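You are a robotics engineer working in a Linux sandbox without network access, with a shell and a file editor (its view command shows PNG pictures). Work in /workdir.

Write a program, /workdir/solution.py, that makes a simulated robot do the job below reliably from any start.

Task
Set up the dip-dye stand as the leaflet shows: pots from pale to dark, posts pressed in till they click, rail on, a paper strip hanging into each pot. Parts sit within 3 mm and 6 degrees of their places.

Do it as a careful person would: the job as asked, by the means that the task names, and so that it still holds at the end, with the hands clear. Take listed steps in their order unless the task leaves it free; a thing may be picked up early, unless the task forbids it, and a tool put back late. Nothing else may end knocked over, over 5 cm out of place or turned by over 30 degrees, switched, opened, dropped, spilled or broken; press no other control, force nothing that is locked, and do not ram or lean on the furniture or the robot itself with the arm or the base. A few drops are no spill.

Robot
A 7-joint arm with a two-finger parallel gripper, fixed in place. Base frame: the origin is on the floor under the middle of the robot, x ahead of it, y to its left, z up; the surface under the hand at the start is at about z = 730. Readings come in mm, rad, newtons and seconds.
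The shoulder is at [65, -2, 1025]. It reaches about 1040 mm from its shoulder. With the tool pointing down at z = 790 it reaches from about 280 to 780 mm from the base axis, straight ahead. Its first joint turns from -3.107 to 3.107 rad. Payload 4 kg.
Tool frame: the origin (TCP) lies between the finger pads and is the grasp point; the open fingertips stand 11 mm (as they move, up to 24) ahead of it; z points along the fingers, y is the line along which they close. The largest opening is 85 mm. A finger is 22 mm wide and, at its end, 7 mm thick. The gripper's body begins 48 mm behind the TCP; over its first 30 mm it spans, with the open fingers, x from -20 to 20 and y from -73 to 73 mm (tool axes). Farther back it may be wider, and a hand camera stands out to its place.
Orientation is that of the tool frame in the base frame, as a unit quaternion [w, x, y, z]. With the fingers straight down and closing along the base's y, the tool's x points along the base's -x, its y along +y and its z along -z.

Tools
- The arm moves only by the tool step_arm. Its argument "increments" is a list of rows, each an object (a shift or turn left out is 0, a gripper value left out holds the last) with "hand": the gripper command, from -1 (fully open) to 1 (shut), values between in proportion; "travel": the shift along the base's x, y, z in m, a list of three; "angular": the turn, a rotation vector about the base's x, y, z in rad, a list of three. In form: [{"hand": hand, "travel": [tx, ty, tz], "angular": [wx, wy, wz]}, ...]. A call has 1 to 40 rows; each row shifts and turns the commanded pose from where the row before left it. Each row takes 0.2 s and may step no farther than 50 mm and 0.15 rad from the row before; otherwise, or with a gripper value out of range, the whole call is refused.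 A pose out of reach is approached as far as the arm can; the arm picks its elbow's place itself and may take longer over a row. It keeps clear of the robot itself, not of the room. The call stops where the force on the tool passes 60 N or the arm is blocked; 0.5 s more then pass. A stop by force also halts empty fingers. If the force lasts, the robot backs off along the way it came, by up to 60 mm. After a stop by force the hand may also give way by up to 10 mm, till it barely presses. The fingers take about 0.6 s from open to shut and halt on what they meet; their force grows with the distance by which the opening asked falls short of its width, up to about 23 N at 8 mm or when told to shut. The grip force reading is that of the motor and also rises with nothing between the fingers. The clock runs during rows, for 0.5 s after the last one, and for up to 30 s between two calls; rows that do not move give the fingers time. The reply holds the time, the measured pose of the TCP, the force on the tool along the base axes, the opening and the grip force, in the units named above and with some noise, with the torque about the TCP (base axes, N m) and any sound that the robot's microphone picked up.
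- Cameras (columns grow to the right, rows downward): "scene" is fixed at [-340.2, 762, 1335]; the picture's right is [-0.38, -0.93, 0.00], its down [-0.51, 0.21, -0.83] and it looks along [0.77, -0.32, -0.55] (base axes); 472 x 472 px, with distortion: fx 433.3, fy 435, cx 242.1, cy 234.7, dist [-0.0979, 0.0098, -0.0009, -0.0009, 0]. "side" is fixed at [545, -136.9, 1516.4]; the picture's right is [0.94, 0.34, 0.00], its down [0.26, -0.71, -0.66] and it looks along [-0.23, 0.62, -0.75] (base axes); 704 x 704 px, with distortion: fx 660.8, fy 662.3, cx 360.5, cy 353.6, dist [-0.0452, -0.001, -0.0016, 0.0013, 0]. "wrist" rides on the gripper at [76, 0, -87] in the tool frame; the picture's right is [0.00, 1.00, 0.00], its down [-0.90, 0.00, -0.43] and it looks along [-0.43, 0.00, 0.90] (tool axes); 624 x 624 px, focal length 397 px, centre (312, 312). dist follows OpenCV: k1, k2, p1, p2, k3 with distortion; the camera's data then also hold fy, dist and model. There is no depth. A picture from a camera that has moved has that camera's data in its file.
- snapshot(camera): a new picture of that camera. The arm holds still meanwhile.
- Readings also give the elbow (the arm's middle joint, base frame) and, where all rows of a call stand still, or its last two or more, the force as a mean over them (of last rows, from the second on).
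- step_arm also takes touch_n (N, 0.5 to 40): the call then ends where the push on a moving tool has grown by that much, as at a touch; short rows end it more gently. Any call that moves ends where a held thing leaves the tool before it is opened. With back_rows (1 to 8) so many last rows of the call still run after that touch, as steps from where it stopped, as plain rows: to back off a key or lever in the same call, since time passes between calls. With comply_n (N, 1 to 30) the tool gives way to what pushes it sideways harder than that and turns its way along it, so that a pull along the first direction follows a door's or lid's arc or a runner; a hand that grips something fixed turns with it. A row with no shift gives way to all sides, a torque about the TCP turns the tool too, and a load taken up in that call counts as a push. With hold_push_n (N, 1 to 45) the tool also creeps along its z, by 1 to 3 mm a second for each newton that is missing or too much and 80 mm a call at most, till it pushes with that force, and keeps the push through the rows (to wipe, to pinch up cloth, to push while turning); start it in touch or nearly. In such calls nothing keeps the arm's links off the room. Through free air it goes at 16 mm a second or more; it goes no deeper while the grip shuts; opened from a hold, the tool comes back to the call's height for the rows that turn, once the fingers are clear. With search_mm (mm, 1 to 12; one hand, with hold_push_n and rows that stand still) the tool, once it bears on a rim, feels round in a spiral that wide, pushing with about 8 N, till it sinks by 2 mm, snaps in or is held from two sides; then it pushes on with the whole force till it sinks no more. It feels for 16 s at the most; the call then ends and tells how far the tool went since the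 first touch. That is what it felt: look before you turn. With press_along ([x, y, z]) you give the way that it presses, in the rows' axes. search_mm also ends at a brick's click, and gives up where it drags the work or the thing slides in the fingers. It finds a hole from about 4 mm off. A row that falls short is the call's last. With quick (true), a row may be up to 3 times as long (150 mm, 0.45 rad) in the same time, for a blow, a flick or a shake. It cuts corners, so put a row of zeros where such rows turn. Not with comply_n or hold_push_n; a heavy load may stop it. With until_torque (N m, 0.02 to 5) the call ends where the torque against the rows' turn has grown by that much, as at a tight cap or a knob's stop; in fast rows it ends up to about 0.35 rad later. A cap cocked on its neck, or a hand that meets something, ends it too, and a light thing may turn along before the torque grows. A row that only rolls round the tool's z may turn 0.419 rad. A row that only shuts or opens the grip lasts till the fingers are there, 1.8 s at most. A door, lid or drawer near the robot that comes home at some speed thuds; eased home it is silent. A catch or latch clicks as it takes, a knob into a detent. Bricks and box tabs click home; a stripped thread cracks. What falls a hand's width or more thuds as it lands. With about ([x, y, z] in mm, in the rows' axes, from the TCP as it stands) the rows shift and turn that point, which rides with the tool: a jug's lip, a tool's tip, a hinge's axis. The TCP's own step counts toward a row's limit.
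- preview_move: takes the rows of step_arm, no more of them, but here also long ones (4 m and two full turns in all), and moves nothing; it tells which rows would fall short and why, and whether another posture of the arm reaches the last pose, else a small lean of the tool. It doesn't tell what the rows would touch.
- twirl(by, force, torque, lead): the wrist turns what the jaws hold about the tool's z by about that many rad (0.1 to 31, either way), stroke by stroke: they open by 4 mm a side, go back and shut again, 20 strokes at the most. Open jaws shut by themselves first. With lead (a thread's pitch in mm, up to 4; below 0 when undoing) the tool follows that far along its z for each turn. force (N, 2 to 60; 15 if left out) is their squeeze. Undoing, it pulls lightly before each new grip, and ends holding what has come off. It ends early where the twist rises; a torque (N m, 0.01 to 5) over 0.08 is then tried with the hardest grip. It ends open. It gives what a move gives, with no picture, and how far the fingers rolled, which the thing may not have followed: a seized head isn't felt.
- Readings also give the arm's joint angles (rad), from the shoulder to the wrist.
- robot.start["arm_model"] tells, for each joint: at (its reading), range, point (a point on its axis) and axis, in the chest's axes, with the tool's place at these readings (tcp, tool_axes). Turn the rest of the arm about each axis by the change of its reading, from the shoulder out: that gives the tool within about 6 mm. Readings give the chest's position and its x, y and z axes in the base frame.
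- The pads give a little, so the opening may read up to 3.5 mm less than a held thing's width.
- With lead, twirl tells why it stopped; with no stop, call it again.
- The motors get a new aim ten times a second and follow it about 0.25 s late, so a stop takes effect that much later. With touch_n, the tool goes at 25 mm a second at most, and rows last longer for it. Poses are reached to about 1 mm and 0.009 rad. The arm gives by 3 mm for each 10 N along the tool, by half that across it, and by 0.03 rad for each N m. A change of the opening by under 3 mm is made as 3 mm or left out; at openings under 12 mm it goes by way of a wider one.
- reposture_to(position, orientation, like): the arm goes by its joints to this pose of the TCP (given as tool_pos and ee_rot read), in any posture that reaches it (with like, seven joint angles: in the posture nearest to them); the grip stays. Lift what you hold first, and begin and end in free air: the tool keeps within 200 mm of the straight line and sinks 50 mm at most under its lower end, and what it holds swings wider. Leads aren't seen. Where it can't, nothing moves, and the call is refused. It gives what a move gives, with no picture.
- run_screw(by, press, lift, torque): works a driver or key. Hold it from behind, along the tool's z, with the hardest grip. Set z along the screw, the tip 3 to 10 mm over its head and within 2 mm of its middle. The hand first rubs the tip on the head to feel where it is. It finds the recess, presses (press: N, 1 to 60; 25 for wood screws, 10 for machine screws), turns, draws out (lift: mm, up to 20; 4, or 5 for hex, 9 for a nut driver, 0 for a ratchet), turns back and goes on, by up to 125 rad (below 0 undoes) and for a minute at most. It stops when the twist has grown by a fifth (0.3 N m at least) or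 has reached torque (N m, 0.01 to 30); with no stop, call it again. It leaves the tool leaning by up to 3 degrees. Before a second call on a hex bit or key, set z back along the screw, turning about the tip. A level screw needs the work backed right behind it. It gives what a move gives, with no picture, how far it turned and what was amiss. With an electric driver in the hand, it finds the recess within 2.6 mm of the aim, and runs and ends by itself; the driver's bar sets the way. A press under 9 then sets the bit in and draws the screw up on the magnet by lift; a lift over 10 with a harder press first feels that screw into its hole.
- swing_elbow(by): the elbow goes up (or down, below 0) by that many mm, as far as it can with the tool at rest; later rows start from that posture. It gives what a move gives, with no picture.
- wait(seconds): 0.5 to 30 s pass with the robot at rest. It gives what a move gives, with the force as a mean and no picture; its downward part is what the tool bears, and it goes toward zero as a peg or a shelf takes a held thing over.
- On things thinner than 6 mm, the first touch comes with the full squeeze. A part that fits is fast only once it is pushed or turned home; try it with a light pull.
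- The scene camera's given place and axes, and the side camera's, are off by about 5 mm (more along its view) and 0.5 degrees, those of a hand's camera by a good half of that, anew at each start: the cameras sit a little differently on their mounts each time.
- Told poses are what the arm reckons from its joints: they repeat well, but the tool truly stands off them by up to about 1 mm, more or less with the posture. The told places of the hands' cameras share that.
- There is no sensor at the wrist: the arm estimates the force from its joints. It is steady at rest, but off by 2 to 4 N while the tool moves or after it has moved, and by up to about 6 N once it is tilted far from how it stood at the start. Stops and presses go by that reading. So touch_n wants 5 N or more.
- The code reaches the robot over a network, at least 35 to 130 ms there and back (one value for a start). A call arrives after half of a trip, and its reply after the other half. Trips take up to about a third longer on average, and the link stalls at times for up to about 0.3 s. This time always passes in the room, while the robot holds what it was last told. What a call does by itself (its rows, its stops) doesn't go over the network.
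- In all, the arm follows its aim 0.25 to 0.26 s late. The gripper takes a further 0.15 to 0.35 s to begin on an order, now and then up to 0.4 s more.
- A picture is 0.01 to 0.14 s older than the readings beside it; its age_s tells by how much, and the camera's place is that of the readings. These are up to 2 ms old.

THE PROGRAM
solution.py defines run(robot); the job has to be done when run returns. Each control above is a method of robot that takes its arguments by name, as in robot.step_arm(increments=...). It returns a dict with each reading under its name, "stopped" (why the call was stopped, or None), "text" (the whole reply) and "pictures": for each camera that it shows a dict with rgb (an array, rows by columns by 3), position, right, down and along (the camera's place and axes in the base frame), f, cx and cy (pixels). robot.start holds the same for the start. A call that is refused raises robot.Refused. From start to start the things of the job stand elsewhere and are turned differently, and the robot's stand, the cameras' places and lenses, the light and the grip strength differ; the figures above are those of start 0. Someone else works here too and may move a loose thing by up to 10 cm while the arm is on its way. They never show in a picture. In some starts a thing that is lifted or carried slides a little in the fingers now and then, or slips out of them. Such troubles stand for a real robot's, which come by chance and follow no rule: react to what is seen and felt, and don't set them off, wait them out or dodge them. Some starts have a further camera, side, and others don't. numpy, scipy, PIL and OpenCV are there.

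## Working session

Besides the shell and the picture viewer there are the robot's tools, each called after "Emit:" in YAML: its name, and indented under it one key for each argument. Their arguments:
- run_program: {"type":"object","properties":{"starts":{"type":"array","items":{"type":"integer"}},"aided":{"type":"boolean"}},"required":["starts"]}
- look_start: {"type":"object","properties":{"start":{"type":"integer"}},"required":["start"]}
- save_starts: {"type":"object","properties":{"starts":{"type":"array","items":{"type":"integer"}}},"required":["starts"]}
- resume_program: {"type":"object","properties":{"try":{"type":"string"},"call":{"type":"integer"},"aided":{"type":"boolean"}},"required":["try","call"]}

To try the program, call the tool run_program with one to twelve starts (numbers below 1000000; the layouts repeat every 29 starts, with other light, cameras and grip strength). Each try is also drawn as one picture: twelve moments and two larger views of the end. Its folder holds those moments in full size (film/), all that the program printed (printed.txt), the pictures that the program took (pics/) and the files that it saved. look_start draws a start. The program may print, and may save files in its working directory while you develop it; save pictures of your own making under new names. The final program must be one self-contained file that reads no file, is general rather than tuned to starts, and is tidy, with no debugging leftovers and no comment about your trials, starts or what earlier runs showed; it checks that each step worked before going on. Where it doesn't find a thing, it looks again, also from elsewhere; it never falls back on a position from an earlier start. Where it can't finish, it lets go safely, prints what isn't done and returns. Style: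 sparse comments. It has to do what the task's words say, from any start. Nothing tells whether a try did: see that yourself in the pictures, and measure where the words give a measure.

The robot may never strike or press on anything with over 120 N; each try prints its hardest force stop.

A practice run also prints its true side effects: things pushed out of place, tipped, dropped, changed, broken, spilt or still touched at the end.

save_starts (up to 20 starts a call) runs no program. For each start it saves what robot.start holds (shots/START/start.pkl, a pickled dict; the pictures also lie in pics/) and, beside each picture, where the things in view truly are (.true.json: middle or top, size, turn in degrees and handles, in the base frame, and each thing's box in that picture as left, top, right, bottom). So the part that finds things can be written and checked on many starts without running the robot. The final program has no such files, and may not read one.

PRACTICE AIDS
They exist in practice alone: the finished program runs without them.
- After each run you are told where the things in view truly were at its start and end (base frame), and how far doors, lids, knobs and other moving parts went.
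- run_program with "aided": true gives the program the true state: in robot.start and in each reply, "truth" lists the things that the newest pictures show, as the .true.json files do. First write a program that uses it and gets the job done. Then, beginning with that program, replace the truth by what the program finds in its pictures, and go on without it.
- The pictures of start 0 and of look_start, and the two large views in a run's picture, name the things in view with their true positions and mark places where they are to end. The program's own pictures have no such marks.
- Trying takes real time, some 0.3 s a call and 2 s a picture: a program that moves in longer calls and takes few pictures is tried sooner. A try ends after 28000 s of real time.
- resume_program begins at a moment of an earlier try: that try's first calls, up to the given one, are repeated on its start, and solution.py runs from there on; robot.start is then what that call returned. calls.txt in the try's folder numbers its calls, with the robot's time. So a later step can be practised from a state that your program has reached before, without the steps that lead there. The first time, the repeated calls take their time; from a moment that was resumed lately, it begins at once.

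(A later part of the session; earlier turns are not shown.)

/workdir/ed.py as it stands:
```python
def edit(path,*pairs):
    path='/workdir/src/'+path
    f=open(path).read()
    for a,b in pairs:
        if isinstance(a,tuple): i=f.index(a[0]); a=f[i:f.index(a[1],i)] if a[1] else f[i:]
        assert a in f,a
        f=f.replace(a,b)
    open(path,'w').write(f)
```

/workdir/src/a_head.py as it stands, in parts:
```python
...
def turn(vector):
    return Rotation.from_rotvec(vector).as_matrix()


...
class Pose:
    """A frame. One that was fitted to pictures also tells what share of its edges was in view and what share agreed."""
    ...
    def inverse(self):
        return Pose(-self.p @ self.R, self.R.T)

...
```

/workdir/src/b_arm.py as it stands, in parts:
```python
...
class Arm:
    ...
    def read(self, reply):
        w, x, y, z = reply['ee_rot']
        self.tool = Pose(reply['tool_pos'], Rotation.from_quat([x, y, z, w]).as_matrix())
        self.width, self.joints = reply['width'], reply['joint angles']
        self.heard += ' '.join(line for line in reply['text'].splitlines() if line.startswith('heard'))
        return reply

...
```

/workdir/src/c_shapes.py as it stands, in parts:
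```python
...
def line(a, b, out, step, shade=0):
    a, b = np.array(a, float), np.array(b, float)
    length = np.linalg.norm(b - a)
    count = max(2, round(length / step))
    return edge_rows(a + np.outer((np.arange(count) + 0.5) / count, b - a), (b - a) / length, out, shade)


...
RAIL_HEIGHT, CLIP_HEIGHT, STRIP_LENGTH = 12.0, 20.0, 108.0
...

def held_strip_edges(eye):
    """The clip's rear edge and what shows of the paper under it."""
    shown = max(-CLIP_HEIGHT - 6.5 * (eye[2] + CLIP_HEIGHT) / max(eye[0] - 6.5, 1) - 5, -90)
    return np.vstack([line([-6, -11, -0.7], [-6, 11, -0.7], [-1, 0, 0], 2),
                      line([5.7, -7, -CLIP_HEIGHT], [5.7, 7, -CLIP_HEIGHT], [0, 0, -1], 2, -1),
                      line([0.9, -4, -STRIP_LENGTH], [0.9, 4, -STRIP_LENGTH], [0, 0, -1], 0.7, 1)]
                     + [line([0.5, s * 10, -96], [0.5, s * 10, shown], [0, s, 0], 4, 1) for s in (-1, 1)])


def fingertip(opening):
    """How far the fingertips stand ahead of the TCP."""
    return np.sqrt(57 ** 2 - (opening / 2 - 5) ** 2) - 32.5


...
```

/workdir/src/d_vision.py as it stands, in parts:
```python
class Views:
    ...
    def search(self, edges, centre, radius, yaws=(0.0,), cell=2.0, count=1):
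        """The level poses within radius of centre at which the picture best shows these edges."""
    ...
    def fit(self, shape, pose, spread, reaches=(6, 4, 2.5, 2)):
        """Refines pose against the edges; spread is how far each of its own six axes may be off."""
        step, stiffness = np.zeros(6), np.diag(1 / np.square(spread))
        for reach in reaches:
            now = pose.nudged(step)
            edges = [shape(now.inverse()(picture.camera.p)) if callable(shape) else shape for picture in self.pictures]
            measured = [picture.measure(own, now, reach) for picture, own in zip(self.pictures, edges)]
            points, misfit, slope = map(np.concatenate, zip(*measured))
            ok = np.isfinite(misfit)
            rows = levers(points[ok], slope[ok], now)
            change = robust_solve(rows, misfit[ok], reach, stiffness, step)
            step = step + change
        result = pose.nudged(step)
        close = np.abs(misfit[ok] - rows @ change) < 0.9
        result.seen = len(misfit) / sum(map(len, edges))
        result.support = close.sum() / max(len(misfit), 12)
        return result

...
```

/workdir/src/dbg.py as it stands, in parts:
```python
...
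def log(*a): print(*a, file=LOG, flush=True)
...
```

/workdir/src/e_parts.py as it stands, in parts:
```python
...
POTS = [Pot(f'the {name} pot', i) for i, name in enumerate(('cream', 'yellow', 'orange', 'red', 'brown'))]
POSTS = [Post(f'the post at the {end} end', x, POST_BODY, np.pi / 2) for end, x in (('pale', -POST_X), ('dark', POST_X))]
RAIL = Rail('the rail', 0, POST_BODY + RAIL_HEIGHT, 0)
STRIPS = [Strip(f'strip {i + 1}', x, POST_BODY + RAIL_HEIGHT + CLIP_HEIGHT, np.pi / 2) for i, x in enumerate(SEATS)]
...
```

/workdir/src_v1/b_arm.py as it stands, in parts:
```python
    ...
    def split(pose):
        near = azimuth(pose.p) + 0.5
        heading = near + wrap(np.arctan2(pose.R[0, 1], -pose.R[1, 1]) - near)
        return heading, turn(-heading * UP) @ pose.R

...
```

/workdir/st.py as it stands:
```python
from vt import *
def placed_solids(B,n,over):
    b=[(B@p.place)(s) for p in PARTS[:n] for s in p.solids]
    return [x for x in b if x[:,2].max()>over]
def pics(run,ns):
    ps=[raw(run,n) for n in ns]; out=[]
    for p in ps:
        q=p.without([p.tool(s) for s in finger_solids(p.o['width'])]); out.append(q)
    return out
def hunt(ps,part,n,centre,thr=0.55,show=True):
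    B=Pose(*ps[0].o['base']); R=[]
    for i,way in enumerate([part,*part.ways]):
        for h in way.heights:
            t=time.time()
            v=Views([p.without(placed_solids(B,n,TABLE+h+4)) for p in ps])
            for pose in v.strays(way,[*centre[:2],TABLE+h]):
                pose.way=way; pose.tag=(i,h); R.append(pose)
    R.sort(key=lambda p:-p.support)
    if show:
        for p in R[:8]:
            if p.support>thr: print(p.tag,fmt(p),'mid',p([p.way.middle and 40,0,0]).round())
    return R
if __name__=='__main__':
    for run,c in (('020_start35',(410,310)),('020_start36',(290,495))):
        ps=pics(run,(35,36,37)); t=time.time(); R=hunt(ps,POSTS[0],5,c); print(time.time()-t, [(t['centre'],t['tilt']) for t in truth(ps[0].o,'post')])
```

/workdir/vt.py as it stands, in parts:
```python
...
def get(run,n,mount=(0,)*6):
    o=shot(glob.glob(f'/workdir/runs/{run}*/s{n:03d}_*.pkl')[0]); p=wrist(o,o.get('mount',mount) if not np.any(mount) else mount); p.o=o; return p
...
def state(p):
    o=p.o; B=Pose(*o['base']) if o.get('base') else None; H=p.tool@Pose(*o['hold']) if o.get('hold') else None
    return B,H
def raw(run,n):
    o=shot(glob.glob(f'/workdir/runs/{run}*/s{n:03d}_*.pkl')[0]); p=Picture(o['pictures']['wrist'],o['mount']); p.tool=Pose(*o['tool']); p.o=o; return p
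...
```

View /workdir/pics/v2.png

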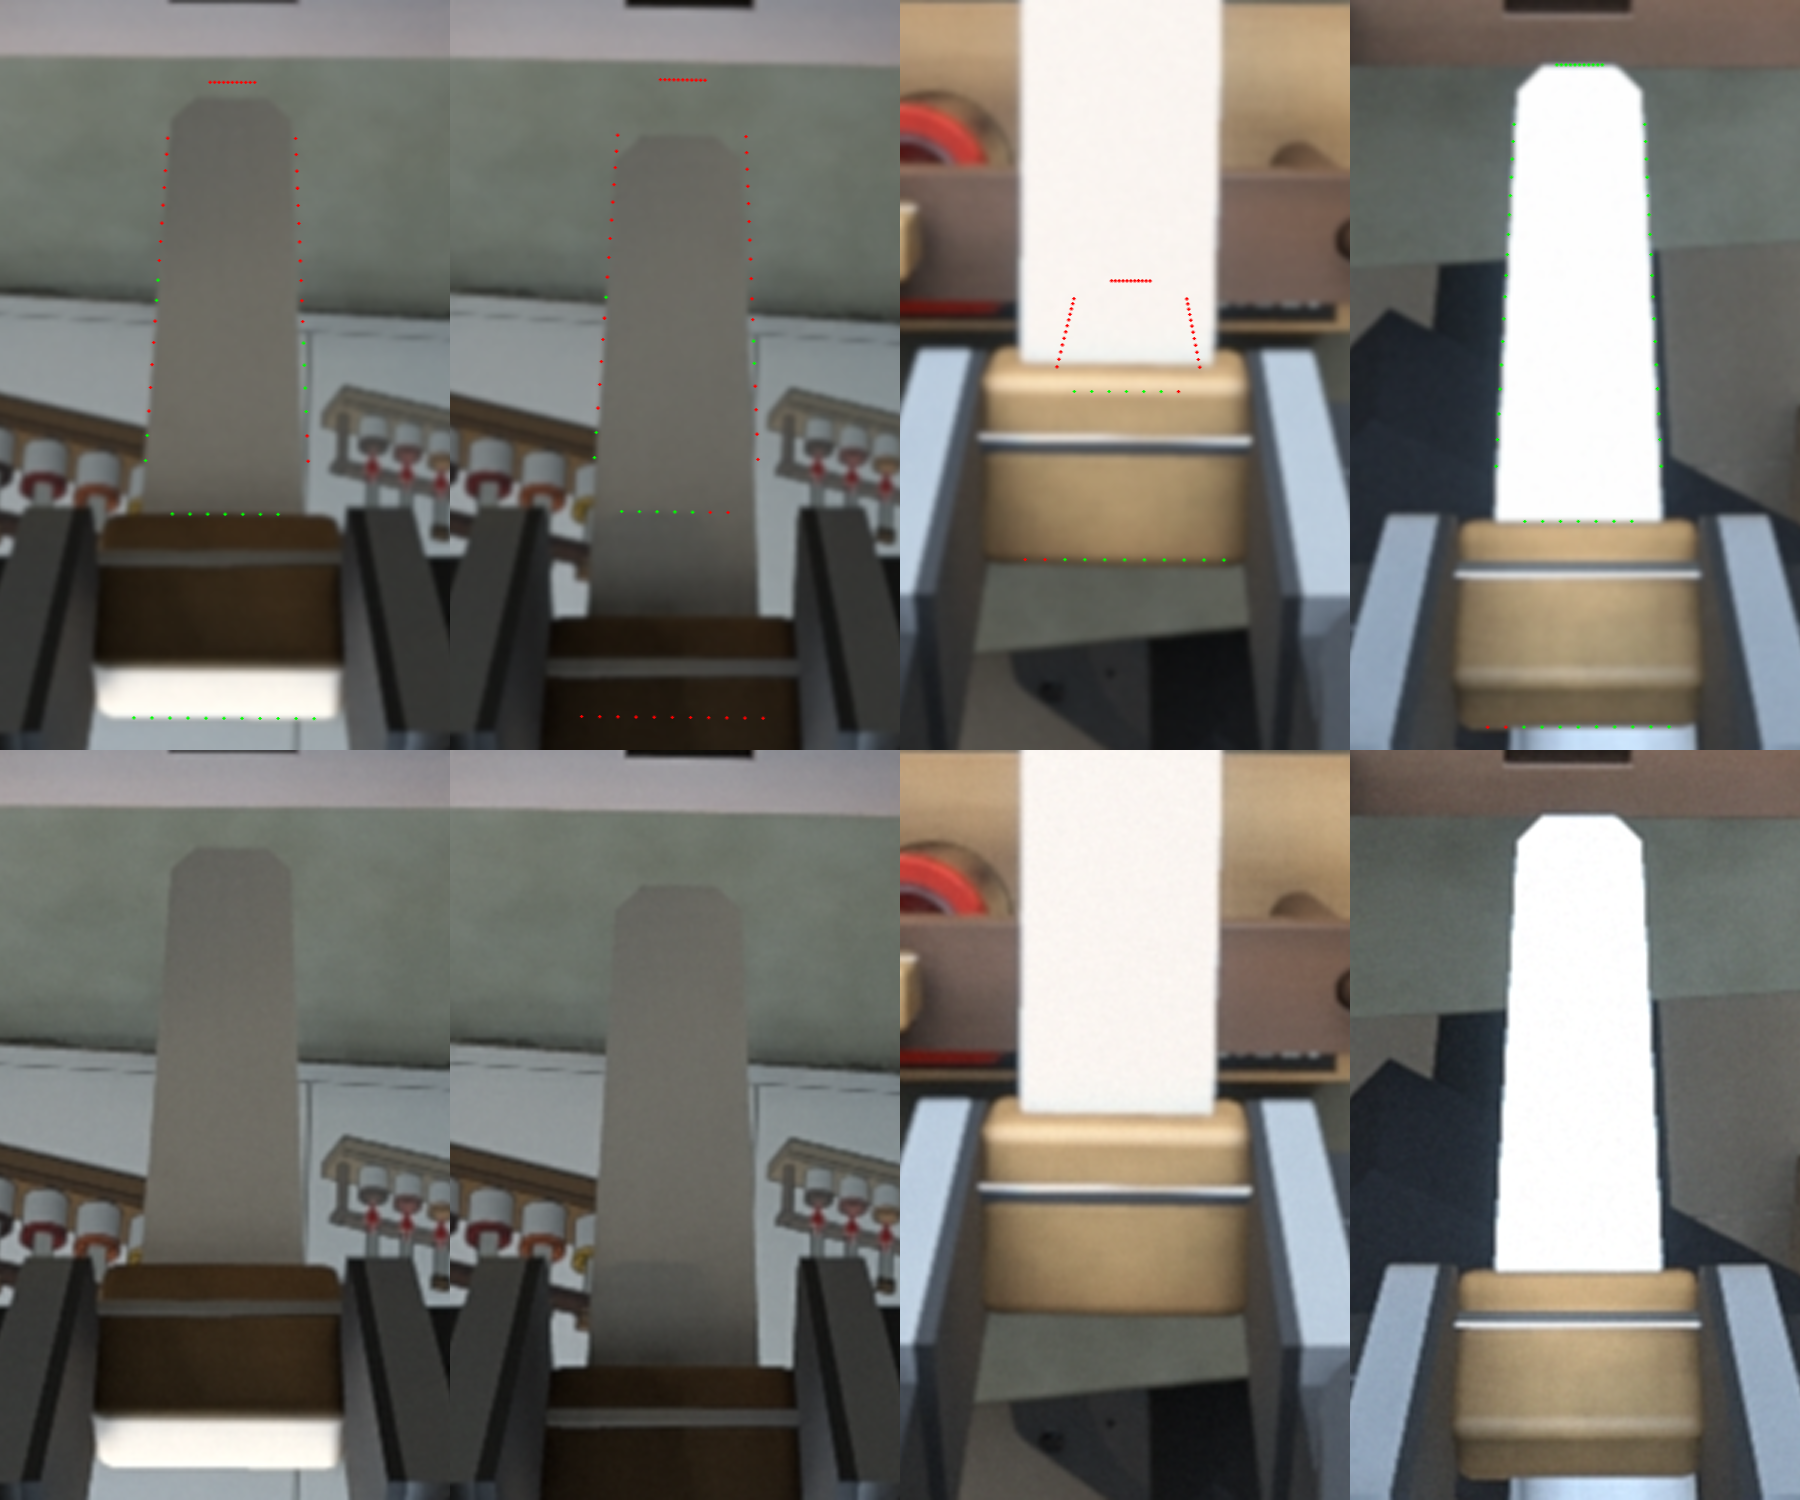

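```bash
cd /workdir; cat > hsv.py <<'E'
from st import *
import re,pickle
from multiprocessing import Pool
KIND={'paper':STRIPS[0],'rail':POSTS[0],'slotted':RAIL}
MID={Strip:52.5,Post:39.5,Pot:28,Rail:5}
def collect():
    out=[]
    for f in sorted(glob.glob('runs/01[3-9]*/log.txt')+glob.glob('runs/0[2-9]*/log.txt')):
        run=f.split('/')[1]; n=None; first=True
        for l in open(f):
            if 'PIC' in l: n=int(l.split()[1])
            if l.strip().startswith('fingers'): first=True
            if l.startswith('   held ['):
                m=re.search(r'TRUE (\w+) \[(.*?)\] yaw (\S+) tilt (\S+)',l)
                if m and first: out.append((run,n,m.group(1),np.array(eval(m.group(2))),float(m.group(4))))
                first=False
    return out
exec(open('seeh.py').read())
def one(c):
    run,n,name,true,tilt=c; part=KIND.get(name,POTS[0])
    p=raw(run,n); B,H=state(p)
    first,seen=see(p,part,H)
    off=np.array([0,0,-MID[type(part)]])
    return run,n,type(part).__name__,first.support,seen.support,H.inverse()(true)-off,H.inverse()(seen(off))-off,tilt,np.degrees(seen.tilt)
if __name__=='__main__':
    cv2.setNumThreads(1)
    C=[c for c in collect() if type(KIND.get(c[2],POTS[0])).__name__ in sys.argv[1] and c[4]<45]
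    with Pool(2) as P: R=P.map(one,C)
    for k in sys.argv[1].split(','):
        r=[x for x in R if x[2]==k]
        E=np.array([x[6]-x[5] for x in r]); print(k,len(r),'sup',np.percentile([x[3] for x in r],[0,2,10,50]),'err med',np.median(E,0),'sd',E.std(0))
        for x in r:
            if x[3]<0.8 or np.abs(x[6]-x[5]-np.median(E,0)).max()>2 or np.abs(x[5]).max()>3.5 or abs(x[7]-x[8])>1.6: print('  ',x[0],x[1],'sup %.2f %.2f'%x[3:5],'true',x[5].round(1),x[7],'est',x[6].round(1),round(x[8],1))
E
cat > seeh.py <<'E'
def see(picture,part,expected):
    freedom = np.r_[3, 0.5, 1.5, np.radians([0.5, 2, 0.3])]
    first = seen = picture.fit(part.held_edges, expected, freedom)
    if seen.support < 0.75:
        slides = [expected @ Pose(part.grip + [x, 0, z], turn([0, pitch, 0])) @ Pose(-part.grip)
                  for x in (-4, 0, 4) for z in range(-25, 0, 4) for pitch in np.radians(range(-12, 13, 3))]
        best = max((picture.fit(part.held_edges, slide, freedom, (5, 3, 2)) for slide in slides), key=lambda fit: fit.support * fit.seen)
        seen = best if best.support > seen.support + 0.15 else seen
    return first,seen
E
export OMP_NUM_THREADS=1 OPENBLAS_NUM_THREADS=1; time python hsv.py Pot,Post,Strip
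```

```text
Pot 274 sup [0.22 0.51 0.75 0.84] err med [ 0.1  -0.08  0.06] sd [0.52 0.46 0.42]
   013_start3 8 sup 0.76 0.76 true [-0.1 -0.   0.2] 1.0 est [ 0.1 -0.9  0. ] 0.3
   013_start3 18 sup 0.78 0.78 true [-0.6 -0.1 -0.2] 0.0 est [-0.3 -0.4 -0.2] 0.2
   013_start3 23 sup 0.74 0.74 true [0.3 0.6 0.1] 0.0 est [-0.4 -0.3 -0.5] 0.5
   013_start3 28 sup 0.76 0.76 true [0.2 0.  1.4] 0.0 est [ 0.1 -0.9  0.1] 0.2
   013_start4 8 sup 0.74 0.74 true [ 0.6 -0.2 -0.6] 0.0 est [ 0.1 -0.  -0.3] 0.2
   013_start5 8 sup 0.80 0.80 true [-0.9 -1.  -4.5] 1.0 est [ 0.1 -0.1 -3.5] 0.3
   013_start5 23 sup 0.36 0.81 true [-2.1 -0.2 -2.8] 3.0 est [-2.1  0.1 -3. ] 2.4
   014_start10 35 sup 0.79 0.79 true [ 0.3 -0.4 -0.5] 1.0 est [ 0.1 -0.3 -0. ] 0.3
   014_start11 23 sup 0.38 0.89 true [ -0.9  -0.  -10.1] 0.0 est [ -0.4  -0.7 -10.6] 0.3
   014_start17 23 sup 0.27 0.89 true [ 0.6 -0.9 -4.5] 1.0 est [ 0.7  0.3 -3.8] 0.4
   014_start8 28 sup 0.77 0.77 true [-1.4  0.3 -3.8] 2.0 est [-0.6  0.1 -3.3] 2.0
   016_start22 13 sup 0.71 0.89 true [0.9 0.8 0.1] 1.0 est [ 0.9 -0.  -0.6] 0.5
   016_start22 18 sup 0.69 0.84 true [ 1.   0.6 -0.2] 0.0 est [ 1.2  0.2 -0.4] 0.2
   016_start23 8 sup 0.79 0.79 true [ 0.8  0.8 -0.5] 0.0 est [ 0.4 -0.1 -0.3] 0.3
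   016_start24 8 sup 0.75 0.75 true [ 0.4  0.1 -0.4] 0.0 est [ 0.3  0.  -0.1] 0.2
   016_start24 16 sup 0.76 0.76 true [-0.1  0.2 -0. ] 0.0 est [ 0.3  0.2 -0.4] 0.3
   016_start24 31 sup 0.80 0.80 true [ 0.5 -0.   0. ] 0.0 est [ 0.2 -0.3 -0.1] 0.1
   016_start25 12 sup 0.80 0.80 true [ 0.2 -1.  -0.5] 1.0 est [-0.1 -0.7 -0.1] 0.5
   016_start27 12 sup 0.76 0.76 true [ 0.5 -0.7 -0.2] 0.0 est [-0.2 -0.7 -0.1] 0.2
   016_start27 18 sup 0.80 0.80 true [ 1.2 -0.5  0.3] 0.0 est [-0.3 -0.8 -0.3] 0.2
   016_start27 32 sup 0.79 0.79 true [ 0.8 -0.2 -0.4] 0.0 est [-0.3 -0.4 -0.6] 0.1
   016_start27 37 sup 0.76 0.76 true [0.7 0.1 0.4] 0.0 est [-0.5 -0.9  0.1] 0.2
   016_start29 16 sup 0.75 0.75 true [-1.   0.2 -0.5] 0.0 est [ 0.2  0.2 -0.2] 0.1
   016_start29 21 sup 0.75 0.75 true [-1.1  0.5 -0. ] 1.0 est [-0.5  0.4 -0.7] 0.6
   016_start29 32 sup 0.73 0.73 true [-0.3  0.3 -0.4] 0.0 est [-0.2  0.8 -0.6] 0.4
   016_start29 39 sup 0.74 0.74 true [-0.5  0.3  0.1] 0.0 est [-0.   0.3 -0.2] 0.4
   016_start29 45 sup 0.75 0.75 true [-1.2  0.4  0.6] 0.0 est [-0.3  0.6 -0.2] 0.3
   016_start31 8 sup 0.75 0.75 true [-0.3 -0.4 -0.2] 0.0 est [-0.8 -0.5 -0.7] 0.1
   016_start31 15 sup 0.78 0.78 true [-0.9  0.  -0.3] 0.0 est [-1.  -0.7 -0.6] 0.3
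   016_start31 21 sup 0.76 0.76 true [ 0.2 -0.2 -0.5] 0.0 est [-0.5 -0.5 -0.4] 0.3
   016_start31 27 sup 0.78 0.78 true [ 0.7 -0.4 -0.2] 0.0 est [-0.  -0.6 -0.3] 0.5
   016_start31 32 sup 0.72 0.72 true [0.5 0.1 0.1] 0.0 est [-0.5 -0.1 -0.2] 0.1
   017_start20 8 sup 0.22 0.89 true [  0.7  -0.2 -20.4] 0.0 est [  0.3  -0.  -20. ] 0.0
   019_start35 18 sup 0.35 0.89 true [ -0.2  -0.2 -13.8] 6.0 est [ -0.   -0.2 -13.6] 5.4
   021_start38 8 sup 0.71 0.71 true [ 0.2 -0.1 -0.2] 1.0 est [-0.5  0.5 -0.2] 0.7
   021_start38 13 sup 0.68 0.68 true [ 0.4  0.  -0.2] 0.0 est [-0.1  0.8 -0.9] 0.2
   021_start38 18 sup 0.76 0.76 true [ 0.6 -0.4 -0.6] 1.0 est [ 0.1  0.5 -1.1] 0.4
   021_start38 23 sup 0.80 0.80 true [ 0.4 -0.2 -0.1] 0.0 est [-0.4  0.5 -0.6] 0.2
   021_start38 28 sup 0.74 0.74 true [ 0.6 -0.5  0.9] 0.0 est [-0.3  0.5 -0.2] 0.4
   021_start39 8 sup 0.70 0.70 true [ 0.6  0.2 -0.5] 0.0 est [ 0.7 -0.5 -0.2] 0.1
   021_start39 22 sup 0.70 0.70 true [-0.5  0.8 -0.3] 0.0 est [-0.6 -0.5 -0.5] 0.4
   021_start39 27 sup 0.73 0.73 true [-0.3  0.3  0.4] 1.0 est [-0.4 -0.6  0.6] 0.6
   021_start39 54 sup 0.23 0.81 true [  0.5   0.8 -18.6] 2.0 est [  0.1  -0.3 -18.9] 1.9
   021_start40 8 sup 0.75 0.75 true [ 0.4 -0.2  0.1] 0.0 est [0.1 0.1 0.3] 0.2
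   021_start40 15 sup 0.74 0.74 true [ 0.8 -0.4 -0. ] 0.0 est [ 0.2  0.1 -0.4] 0.1
   021_start40 20 sup 0.76 0.76 true [-0.  -0.5 -0.1] 0.0 est [-0.8  0.  -0.9] 0.2
   021_start40 30 sup 0.79 0.79 true [0.1 0.8 0.4] 0.0 est [-1.   0.7 -0.1] 0.3
   021_start44 13 sup 0.78 0.78 true [-0.2 -0.2 -1.3] 0.0 est [-0.3 -0.5 -0.3] 0.4
   021_start45 14 sup 0.76 0.76 true [0.4 0.3 0.2] 0.0 est [ 0.2 -0.4 -0.4] 0.0
   021_start45 19 sup 0.66 0.83 true [ 1.1  0.9 -0.2] 0.0 est [ 0.5  0.7 -0.4] 0.5
   021_start45 31 sup 0.78 0.78 true [1.  1.  0.8] 1.0 est [0.4 0.4 0. ] 0.5
   021_start46 8 sup 0.75 0.75 true [-1.3 -0.6 -0.3] 0.0 est [-0.4 -0.3 -0.3] 0.2
   021_start46 13 sup 0.75 0.75 true [-1.3  0.1 -0.5] 0.0 est [-0.3 -0.4 -0.5] 0.2
   021_start46 28 sup 0.78 0.78 true [-0.7 -0.2  0.5] 1.0 est [-0.6 -0.1  0.3] 1.0
   022_start50 8 sup 0.77 0.77 true [ 0.8  0.5 -0.4] 0.0 est [ 0.9  0.5 -0.1] 0.6
   022_start50 13 sup 0.78 0.78 true [ 0.4  0.4 -0.2] 0.0 est [ 0.   0.2 -0.4] 0.0
   022_start50 18 sup 0.77 0.77 true [0.8 0.3 0.2] 0.0 est [ 0.3  0.4 -0.7] 0.3
   022_start50 23 sup 0.79 0.79 true [ 0.3 -0.1 -0. ] 0.0 est [-0.2  0.4 -0.4] 0.2
   022_start52 30 sup 0.79 0.79 true [-0.9  0.3  0.8] 0.0 est [0.  0.  0.4] 0.2
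   022_start55 13 sup 0.80 0.80 true [-0.1  0.2 -0. ] 0.0 est [ 0.1 -0.1  0.1] 0.1
   022_start58 8 sup 0.69 0.69 true [ 0.5 -0.1 -0.1] 0.0 est [ 0.  -0.3 -0.2] 0.3
   022_start58 13 sup 0.74 0.74 true [ 0.   0.1 -0.3] 0.0 est [-0.2  0.2 -0.4] 0.1
   022_start58 23 sup 0.77 0.77 true [0.3 0.3 0.1] 0.0 est [-0.5  0.2 -0.7] 0.5
   022_start58 28 sup 0.78 0.78 true [ 0.4 -0.   0.7] 0.0 est [0.2 0.1 0.4] 0.1
   022_start61 8 sup 0.74 0.74 true [-0.9  0.3 -0.3] 0.0 est [-0.2  0.2 -0.3] 0.4
   022_start61 13 sup 0.74 0.74 true [-0.2  0.  -0.1] 0.0 est [-0.  -0.2  0. ] 0.3
   022_start61 25 sup 0.76 0.76 true [-0.1  0.4 -0.1] 1.0 est [-0.1  0.  -0.7] 1.1
   022_start61 31 sup 0.73 0.73 true [-0.4  0.8  0.9] 0.0 est [0.1 0.1 0.2] 0.6
Post 91 sup [0.59 0.62 0.67 0.78] err med [ 0.03 -0.17 -0.35] sd [0.72 0.49 0.67]
   013_start3 34 sup 0.77 0.77 true [-0.6  0.6  0.7] 0.0 est [ 0.5 -0.   0.3] 0.4
   013_start3 39 sup 0.72 0.72 true [-1.   0.2  1.1] 0.0 est [0.8 0.3 0.1] 0.9
   013_start4 34 sup 0.72 0.72 true [ 0.6 -0.4  1. ] 0.0 est [ 0.7 -0.3 -0.3] 1.0
   013_start5 34 sup 0.73 0.73 true [-0.  -0.3  0.5] 0.0 est [0.4 0.2 0.4] 0.3
   013_start5 39 sup 0.64 0.64 true [ 0.2 -0.2  1.2] 0.0 est [0.9 0.3 0.2] 0.6
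   013_start6 34 sup 0.77 0.77 true [ 1.4  1.1 -0.2] 1.0 est [ 0.4 -0.4  0.2] 0.4
   014_start10 41 sup 0.74 0.74 true [ 1.5 -0.4  0.4] 0.0 est [ 0.6 -0.4  0.5] 0.4
   014_start11 34 sup 0.78 0.78 true [-0.5 -0.   0.2] 1.0 est [ 0.2 -0.6  0.7] 1.0
   014_start11 39 sup 0.78 0.78 true [-0.3  1.1  0.3] 0.0 est [ 0.4  0.3 -0.1] 0.1
   014_start12 36 sup 0.78 0.78 true [-0.5  0.5  0.6] 0.0 est [ 0.2  0.4 -0.1] 0.7
   014_start17 34 sup 0.74 0.74 true [ 1.2 -0.5  0.4] 0.0 est [ 0.7 -0.1 -0.1] 0.8
   014_start18 40 sup 0.77 0.77 true [-0.  -0.8  0.7] 0.0 est [0.3 0.3 0.6] 0.3
   014_start7 34 sup 0.70 0.70 true [-0.2  0.5  0.8] 0.0 est [ 0.3 -0.4  0.4] 0.6
   014_start7 39 sup 0.67 0.67 true [-0.  -0.4  1.1] 0.0 est [ 0.6 -0.6  0.3] 0.7
   014_start8 34 sup 0.78 0.78 true [0.6 0.1 1. ] 0.0 est [ 0.8 -0.2 -0.2] 0.6
   016_start21 34 sup 0.71 0.71 true [0.9 0.7 0.7] 0.0 est [ 0.4 -0.1 -0.4] 0.8
   016_start22 34 sup 0.78 0.78 true [-0.2  0.4  0.5] 1.0 est [0.8 0.2 0.5] 0.6
   016_start22 39 sup 0.79 0.79 true [-0.3  0.8  0.6] 1.0 est [0.4 0.1 0.3] 0.5
   016_start24 37 sup 0.73 0.73 true [1.1 0.2 1.1] 0.0 est [ 0.8 -0.   0.1] 0.8
   016_start24 42 sup 0.72 0.72 true [0.9 1.1 0.9] 0.0 est [0.8 0.4 0.3] 0.2
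   016_start25 38 sup 0.78 0.78 true [ 0.2  0.3 -0.2] 0.0 est [ 0.2 -0.3  0.1] 0.5
   016_start26 34 sup 0.77 0.77 true [ 0.1 -0.1  0.3] 0.0 est [ 0.1 -0.2  0.4] 0.2
   016_start26 39 sup 0.79 0.79 true [ 0.1  0.3 -0.3] 0.0 est [ 0.6 -0.2 -0.1] 0.3
   016_start27 43 sup 0.68 0.68 true [1.2 0.5 0.3] 0.0 est [ 1.  -0.3  0.1] 1.3
   016_start27 48 sup 0.73 0.73 true [1.7 0.3 1.2] 1.0 est [ 0.7 -0.1  0.2] 0.7
   016_start29 51 sup 0.67 0.67 true [-0.1  0.2  1.4] 0.0 est [ 1.  -0.1  0.3] 0.3
   016_start29 56 sup 0.62 0.83 true [0.  0.4 1.2] 0.0 est [0.4 0.2 0.1] 0.2
   016_start31 38 sup 0.71 0.71 true [0.3 0.4 1.3] 0.0 est [ 0.4 -0.6  0.1] 1.1
   016_start31 43 sup 0.59 0.59 true [0.7 0.1 1.1] 0.0 est [ 0.9 -0.   0.1] 1.0
   017_start20 34 sup 0.68 0.68 true [ 1.5 -0.1  0.3] 0.0 est [ 0.5 -0.4 -0.5] 0.9
   017_start20 39 sup 0.76 0.76 true [ 0.8 -0.7  0.7] 0.0 est [ 0.  -0.5  0.2] 0.1
   019_start30 34 sup 0.77 0.77 true [-0.5  0.5  0.5] 1.0 est [-0.1  0.2  0.6] 0.5
   019_start30 39 sup 0.71 0.71 true [-0.2  0.4  0.5] 0.0 est [ 0.7 -0.1 -0.4] 0.7
   019_start35 34 sup 0.72 0.72 true [ 0.4 -0.2  0.3] 0.0 est [0.9 0.3 0. ] 0.7
   019_start35 39 sup 0.69 0.69 true [ 0.1 -0.   0.1] 0.0 est [ 0.9 -0.3 -0. ] 0.5
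   020_start36 41 sup 0.78 0.78 true [ 0.5  0.2 -0.3] 0.0 est [ 0.1  0.2 -0.5] 0.8
   021_start38 35 sup 0.67 0.67 true [1.3 0.1 1.7] 1.0 est [ 0.5 -0.  -0.4] 1.4
   021_start38 40 sup 0.65 0.65 true [ 0.9 -0.7  0.7] 0.0 est [-0.1  0.1  0.4] 0.3
   021_start43 35 sup 0.79 0.79 true [ 0.9 -0.2  0.7] 0.0 est [0.7 0.1 0.3] 0.1
   021_start45 38 sup 0.74 0.74 true [0.7 0.6 1. ] 0.0 est [0.8 0.5 0.3] 0.9
   021_start45 43 sup 0.70 0.70 true [0.4 0.5 1.1] 1.0 est [0.5 0.1 0.2] 0.7
   022_start50 40 sup 0.72 0.72 true [0.6 1.1 0.7] 0.0 est [ 1.   0.5 -0.1] 1.3
   022_start51 37 sup 0.78 0.78 true [0.2 0.  1.1] 0.0 est [ 0.7 -0.5  0.5] 0.4
   022_start52 48 sup 0.67 0.67 true [1.2 1.  1.3] 2.0 est [ 0.5  0.  -0.5] 1.1
   022_start54 35 sup 0.78 0.78 true [-0.1  0.7  0.7] 0.0 est [-0.   0.8  0.5] 0.3
   022_start55 35 sup 0.78 0.78 true [0.4 0.6 0.9] 1.0 est [0.1 0.6 0.4] 0.7
   022_start55 46 sup 0.77 0.77 true [ 0.2 -0.3  1.1] 0.0 est [0.1 0.1 0.3] 0.5
   022_start57 47 sup 0.63 0.83 true [-0.1 -0.5 -0.6] 1.0 est [-2.9 -0.2 -4. ] 1.5
   022_start58 52 sup 0.75 0.75 true [ 1.8 -0.5 -0.2] 0.0 est [ 1.3 -0.3 -0.8] 0.5
   022_start60 55 sup 0.75 0.75 true [0.1 0.2 1. ] 0.0 est [ 0.3 -0.5  0. ] 1.0
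   022_start61 38 sup 0.75 0.75 true [ 0.8 -0.9  1.3] 1.0 est [1.  0.1 0.5] 0.7
   022_start61 54 sup 0.61 0.61 true [-0.2 -0.8 -1.4] 1.0 est [ 1.8 -0.2  0. ] 0.2
   022_start62 49 sup 0.78 0.78 true [ 1.5 -0.4  0.9] 0.0 est [-1.2 -0.2 -1.3] 0.5
Strip 193 sup [0.16 0.41 0.65 0.87] err med [ 0.28 -0.16  0.73] sd [1.13 0.5  2.84]
   013_start3 54 sup 0.65 0.81 true [-0.9  0.9  0.7] 0.0 est [ 0.3  0.5 -4.4] 4.8
   013_start3 62 sup 0.64 0.87 true [-0.7  0.9  0. ] 0.0 est [ 1.   0.3 -0.8] 1.8
   013_start3 66 sup 0.64 0.84 true [-1.5  0.1 -0.3] 1.0 est [ 0.7 -0.5 -0.9] 1.9
   013_start4 54 sup 0.76 0.76 true [ 0.8 -0.3 -0.1] 1.0 est [ 0.  -0.3 -0.4] 0.5
   013_start4 63 sup 0.76 0.76 true [ 0.6  1.2 -0. ] 0.0 est [ 0.3  0.3 -0. ] 0.4
   013_start5 63 sup 0.68 1.00 true [-0.9  0.8 -1. ] 0.0 est [-2.4  1.1 -4.8] 1.0
   014_start11 58 sup 1.00 1.00 true [-0.5  1.4 -3.5] 0.0 est [ 1.   1.  -0.2] 0.5
   014_start11 62 sup 0.71 0.91 true [-1.7  0.6 -1.5] 0.0 est [-3.6 -0.  -9.7] 1.1
   014_start12 71 sup 0.73 0.73 true [-0.9  0.7 -1.9] 0.0 est [-0.4 -0.6 -0.6] 0.3
   014_start15 62 sup 0.64 1.00 true [-0.6  0.1 -2. ] 0.0 est [-3.2  0.5 -6.4] 1.7
   014_start15 66 sup 0.76 0.76 true [-0.3  0.4 -1.6] 0.0 est [-0.3  0.2 -0.5] 0.1
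   014_start16 57 sup 0.73 1.00 true [1.  0.6 0.8] 0.0 est [-3.6  0.6 -9.4] 1.4
   014_start16 69 sup 0.64 1.00 true [-0.4 -0.4 -1. ] 1.0 est [-2.6 -0.4 -5.9] 1.2
   014_start18 51 sup 0.77 0.77 true [-0.7 -0.6 -1.7] 0.0 est [-0.3  0.  -0.8] 0.1
   014_start7 54 sup 0.76 0.76 true [0.2 0.6 0.4] 1.0 est [-0.5 -0.2 -0.2] 0.2
   014_start7 58 sup 0.67 0.67 true [-0.4 -0.8  0.7] 1.0 est [-0.1 -0.9 -0.1] 0.8
   014_start8 66 sup 0.76 0.76 true [-1.   0.9 -0.7] 1.0 est [-0.3  0.6 -0.3] 0.3
   014_start9 55 sup 0.65 0.93 true [-0.1  0.4  1.4] 1.0 est [-4.1  0.  -9.5] 1.4
   014_start9 59 sup 0.65 0.98 true [-0.4  0.4  0.5] 1.0 est [-2.7  0.2 -5.7] 0.8
   014_start9 63 sup 0.76 0.76 true [-0.2  1.2 -0.8] 0.0 est [-0.2 -0.3  0.4] 0.3
   016_start21 58 sup 0.76 0.76 true [ 1.1  0.8 -0.7] 0.0 est [-0.1 -0.1  0.1] 0.5
   016_start23 54 sup 0.98 0.98 true [-1.   0.4 -3.2] 0.0 est [0.1 0.1 0.2] 0.4
   016_start23 58 sup 1.00 1.00 true [ 0.6  0.5 -2.7] 0.0 est [1.3 0.6 0.6] 0.3
   016_start24 54 sup 0.77 0.77 true [-0.   0.3 -0.5] 1.0 est [-0.3 -0.2 -0.3] 0.4
   016_start24 58 sup 0.68 0.86 true [-0.4  0.7  0.5] 0.0 est [ 0.4  0.1 -5. ] 4.6
   016_start24 62 sup 0.77 0.77 true [0.2 1.1 1. ] 0.0 est [ 0.2  0.2 -0.4] 0.5
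   016_start24 66 sup 0.74 0.91 true [ 0.1  0.1 -0.6] 0.0 est [ 0.4  0.  -1.3] 1.4
   016_start25 63 sup 0.78 0.78 true [ 0.8 -0.5  1.2] 0.0 est [ 0.1 -0.8 -0.3] 0.6
   016_start27 60 sup 0.75 0.75 true [0.7 0.4 1.1] 0.0 est [ 0.2 -0.1  0.7] 1.1
   016_start27 65 sup 0.64 0.84 true [ 0.6 -0.6  0.4] 1.0 est [ 1.6 -1.  -0.8] 2.3
   016_start27 69 sup 0.76 0.76 true [ 1.  -0.   1.2] 0.0 est [ 0.5  0.  -0.2] 0.7
   016_start27 74 sup 0.73 0.73 true [0.8 0.2 1.7] 0.0 est [0.4 0.  0.6] 1.0
   016_start27 83 sup 0.65 0.84 true [ 0.8 -0.1 -0.2] 1.0 est [ 0.4 -0.8 -4.6] 2.5
   016_start29 67 sup 0.65 0.84 true [-2.3  0.  -0.7] 0.0 est [ 1.9  0.4 -9. ] 4.8
   016_start29 71 sup 0.64 0.84 true [-1.5  0.5 -0. ] 0.0 est [ 2.1  0.4 -8.9] 4.8
   016_start29 75 sup 0.64 0.64 true [-1.2  0.3  0.4] 0.0 est [-0.2 -0.2 -0. ] 0.1
   016_start29 79 sup 0.71 0.71 true [-0.9  1.2 -0.2] 0.0 est [-0.1  0.5 -0.4] 0.1
   016_start29 83 sup 0.71 0.71 true [0.7 0.4 0.4] 0.0 est [ 1.5  0.  -0.3] 0.1
   016_start31 54 sup 0.75 0.75 true [ 0.8  0.3 -0.2] 0.0 est [ 0.2  0.2 -0.3] 0.2
   016_start31 58 sup 0.67 0.84 true [ 0.2 -0.7  1.3] 0.0 est [ 3.6 -0.7 -5.2] 4.8
   016_start31 63 sup 0.75 0.75 true [ 0.7 -0.1  2.2] 0.0 est [-0.2  0.  -0. ] 0.4
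   016_start31 67 sup 0.71 0.71 true [-0.4  0.7 -0.5] 1.0 est [-0.4  0.1 -0. ] 0.4
   016_start31 71 sup 0.64 0.85 true [-0.   0.4  0.4] 0.0 est [-0.4  0.3 -4. ] 2.1
   017_start20 60 sup 0.75 0.75 true [ 1.  -1.1 -0.2] 1.0 est [-0.4 -0.4 -0.3] 0.7
   017_start20 70 sup 0.92 0.92 true [ 1.3  0.3 -5. ] 1.0 est [ 2.3  0.3 -0.3] 0.5
   019_start30 55 sup 0.69 0.69 true [-0.9 -0.7 -0.7] 1.0 est [ 0.1 -0.5  0.2] 0.5
   019_start30 60 sup 0.66 0.82 true [-0.8 -0.5 -0.2] 1.0 est [ 1.2 -1.  -1.3] 2.2
   022_start52 71 sup 0.71 0.71 true [-0.7 -0.5  0.8] 0.0 est [ 0.3  0.2 -0.1] 0.3
   022_start52 85 sup 0.67 0.86 true [-0.4 -0.9  0.2] 0.0 est [ 1.2  0.3 -4.6] 4.9
   022_start52 99 sup 0.75 0.75 true [2.9 0.2 1.8] 3.0 est [3.2 0.3 0.3] 3.5
   022_start52 119 sup 0.35 0.35 true [ 0.5  0.3 -1.6] 2.0 est [-0.4 -0.3 -0.4] 0.4
   022_start52 127 sup 0.64 0.86 true [-0.6 -0.7 -0.2] 0.0 est [ 1.  -0.3 -4.5] 4.9
   022_start52 135 sup 0.69 0.69 true [-5.4 -0.7 -0.6] 0.0 est [-3.4 -0.1  0.4] 2.1
   022_start52 174 sup 0.44 0.85 true [-6.1 -0.5 -0.5] 0.0 est [-1.4  0.3 -5.2] 5.1
   022_start52 200 sup 0.33 0.33 true [ 0.7 -0.5 -1.9] 1.0 est [-0.7 -0.4 -0. ] 0.2
   022_start52 241 sup 0.37 0.37 true [ 1.6  1.  -0. ] 0.0 est [ 0.8 -0.4  1.3] 0.5
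   022_start55 62 sup 0.76 0.76 true [0.6 0.  0.3] 0.0 est [ 0.4  0.2 -0.6] 0.5
   022_start55 66 sup 0.75 0.75 true [-0.4  0.3 -0.3] 0.0 est [-0.1  0.1 -0.2] 0.1
   022_start55 86 sup 0.71 0.71 true [-0.9  0.9 -1.1] 0.0 est [-0.3  0.4  0.1] 0.3
   022_start56 75 sup 0.98 0.98 true [ 3.5  0.9 -1. ] 2.0 est [ 4.5  0.  -0.2] 2.5
   022_start58 64 sup 0.76 0.76 true [-0.1  0.3  0.1] 1.0 est [-0.5  0.4 -0.2] 0.3
   022_start58 73 sup 0.64 0.64 true [ 0.3 -1.1  0.5] 1.0 est [-0.3 -0.6 -0.2] 0.4
   022_start58 77 sup 0.69 0.85 true [ 0.4  0.2 -0.4] 1.0 est [ 2.8 -0.3 -8.8] 4.4
   022_start60 108 sup 0.41 0.41 true [-1.2 -0.3 -1.3] 2.0 est [ 0.3  0.  -0.5] 0.3
   022_start60 115 sup 0.16 0.40 true [-1.7  0.5 11.1] 1.0 est [ 0.8 -0.1 -9.1] 7.7
   022_start61 70 sup 0.75 0.75 true [-0.2 -0.7  0.1] 0.0 est [-0.2  0.3 -0.5] 0.6
   022_start61 74 sup 0.73 0.73 true [-0.9 -1.  -0. ] 0.0 est [-0.1  0.1  0.3] 0.7
   022_start61 79 sup 0.69 0.95 true [-0.5 -0.1 -1.3] 0.0 est [ 1.5  0.5 -1. ] 2.5
   022_start62 102 sup 0.97 0.97 true [ 4.5  0.7 -1.2] 1.0 est [4.7 0.4 0.2] 2.2
real	1m51.518s
user	3m25.169s
sys	0m3.103s
```

```bash
cd /workdir; python - <<'E'
from ed import edit
edit('d_vision.py',("close = np.abs(misfit[ok] - rows @ change) < 0.9","close = np.abs(misfit[ok] - rows @ change) < np.hypot(0.8, 0.35 * np.linalg.norm(slope[ok], axis=1))"))
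edit('c_shapes.py',(("def held_strip_edges","def fingertip"),'''def held_strip_edges(eye):
    """The clip's rear edge and what shows of the paper under it."""
    shown = max(-CLIP_HEIGHT - 6.5 * (eye[2] + CLIP_HEIGHT) / max(eye[0] - 6.5, 1) - 5, -90)
    return np.vstack([line([-6, -11, -0.7], [-6, 11, -0.7], [-1, 0, 0], 2),
                      line([5.6, -7, -CLIP_HEIGHT], [5.6, 7, -CLIP_HEIGHT], [0, 0, -1], 2, -1),
                      line([1, -4, -STRIP_LENGTH], [1, 4, -STRIP_LENGTH], [0, 0, -1], 0.7)]
                     + [line([0.5, s * 10.2, -98], [0.5, s * 10.2, shown], [0, s, 0], 4) for s in (-1, 1)])


'''))
s=open('hsv.py').read()
s=s.replace("x[3]<0.8 or","x[3]<0.7 or")
open('hsv.py','w').write(s)
E
cat > seeh.py <<'E'
def see(picture,part,expected):
    freedom = np.r_[1.2, 0.5, 2, np.radians([0.5, 2, 0.3])]
    first = seen = picture.fit(part.held_edges, expected, freedom)
    if seen.support < 0.7:
        slides = [expected @ Pose(part.grip + [0, 0, z], turn([0, pitch, 0])) @ Pose(-part.grip)
                  for z in range(-24, 13, 3) for pitch in np.radians(range(-12, 13, 2))]
        best = max((picture.fit(part.held_edges, slide, freedom, (5, 3, 2)) for slide in slides), key=lambda fit: fit.support * fit.seen)
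        seen = best if best.support > seen.support + 0.2 else seen
    return first,seen
E
export OMP_NUM_THREADS=1 OPENBLAS_NUM_THREADS=1; time python hsv.py Pot,Post,Strip,Rail
```

```text
Pot 274 sup [0.33 0.63 0.86 0.9 ] err med [ 0.1  -0.08  0.07] sd [0.54 0.46 0.5 ]
   013_start5 8 sup 0.86 0.86 true [-0.9 -1.  -4.5] 1.0 est [-0.2 -0.1 -3.9] 0.4
   013_start5 23 sup 0.51 0.82 true [-2.1 -0.2 -2.8] 3.0 est [ 0.   0.2 -1.4] 6.8
   014_start11 23 sup 0.46 0.93 true [ -0.9  -0.  -10.1] 0.0 est [ -0.5  -0.7 -10.6] 0.5
   014_start17 23 sup 0.38 0.98 true [ 0.6 -0.9 -4.5] 1.0 est [ 0.5  0.2 -4.3] 0.4
   014_start8 28 sup 0.85 0.85 true [-1.4  0.3 -3.8] 2.0 est [-0.7  0.1 -3.3] 1.9
   016_start22 13 sup 0.88 0.88 true [0.9 0.8 0.1] 1.0 est [-0.1 -0.  -2.7] 2.1
   016_start22 18 sup 0.81 0.81 true [ 1.   0.6 -0.2] 0.0 est [ 0.4  0.3 -2.1] 2.3
   017_start20 8 sup 0.33 0.92 true [  0.7  -0.2 -20.4] 0.0 est [  0.5  -0.  -19.7] 0.2
   019_start35 18 sup 0.44 0.93 true [ -0.2  -0.2 -13.8] 6.0 est [  0.3  -0.2 -13. ] 5.5
   021_start39 54 sup 0.36 0.89 true [  0.5   0.8 -18.6] 2.0 est [ -0.1  -0.3 -19.2] 1.8
   021_start45 19 sup 0.77 0.77 true [ 1.1  0.9 -0.2] 0.0 est [-0.5  0.5 -2.7] 1.0
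Post 91 sup [0.68 0.71 0.77 0.84] err med [ 0.   -0.16 -0.37] sd [0.62 0.49 0.58]
   022_start57 47 sup 0.68 0.68 true [-0.1 -0.5 -0.6] 1.0 est [ 0.5 -0.2  0. ] 0.7
Strip 193 sup [0.32 0.73 0.78 1.  ] err med [ 0.15 -0.21  0.63] sd [0.8  0.53 1.15]
   013_start3 58 sup 1.00 1.00 true [-0.5  0.8  0.8] 0.0 est [-0.3  0.3 -0.7] 0.2
   013_start5 59 sup 1.00 1.00 true [ 0.2 -0.5  1.2] 1.0 est [ 0.2  0.5 -0.3] 0.4
   014_start11 58 sup 1.00 1.00 true [-0.5  1.4 -3.5] 0.0 est [ 0.7  0.9 -0.8] 0.4
   014_start15 62 sup 0.84 0.84 true [-0.6  0.1 -2. ] 0.0 est [-0.3 -0.2  1.1] 0.6
   016_start27 74 sup 0.95 0.95 true [0.8 0.2 1.7] 0.0 est [ 0.6 -0.2 -0. ] 0.6
   016_start31 63 sup 0.76 0.76 true [ 0.7 -0.1  2.2] 0.0 est [-0.2 -0.1  0.2] 0.3
   017_start20 70 sup 0.80 0.80 true [ 1.3  0.3 -5. ] 1.0 est [ 1.5  0.3 -1.1] 0.8
   022_start52 135 sup 0.32 0.86 true [-5.4 -0.7 -0.6] 0.0 est [-2.5 -0.1 -6.6] 5.0
   022_start52 174 sup 0.40 0.86 true [-6.1 -0.5 -0.5] 0.0 est [-2.   0.3 -7. ] 4.9
   022_start56 75 sup 0.81 0.81 true [ 3.5  0.9 -1. ] 2.0 est [ 2.5 -0.  -0.9] 1.4
   022_start60 115 sup 0.41 0.71 true [-1.7  0.5 11.1] 1.0 est [-1.  -0.3 12.7] 0.2
   022_start62 75 sup 1.00 1.00 true [-0.2 -0.   1. ] 0.0 est [-0.6  0.6 -1.1] 0.6
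   022_start62 102 sup 0.73 0.73 true [ 4.5  0.7 -1.2] 1.0 est [ 1.6  0.5 -0.9] 1.1
Rail 41 sup [0.56 0.59 0.67 0.78] err med [-0.22 -0.16  0.13] sd [0.6  0.4  0.67]
   013_start6 45 sup 0.65 0.65 true [ 1.  -1.  -1.4] 0.0 est [ 0.5 -0.3 -0.2] 0.5
   014_start17 45 sup 0.68 0.68 true [-0.3 -0.2 -0.1] 0.0 est [-0.4 -0.1  0.1] 0.9
   014_start18 46 sup 0.67 0.67 true [-0.5  0.3 -1.8] 0.0 est [-0.5  0.5 -0.5] 0.2
   016_start24 48 sup 0.60 0.60 true [ 0.   0.5 -1.3] 0.0 est [ 0.  -0.  -0.5] 0.6
   016_start31 49 sup 0.56 0.56 true [-0.  -0.7 -1.6] 0.0 est [ 0.1 -0.3  0.2] 0.5
   021_start45 49 sup 0.62 0.62 true [-0.3 -0.1 -1.7] 0.0 est [-0.2 -0.2 -0.7] 0.5
real	0m25.554s
user	0m44.885s
sys	0m2.349s
```

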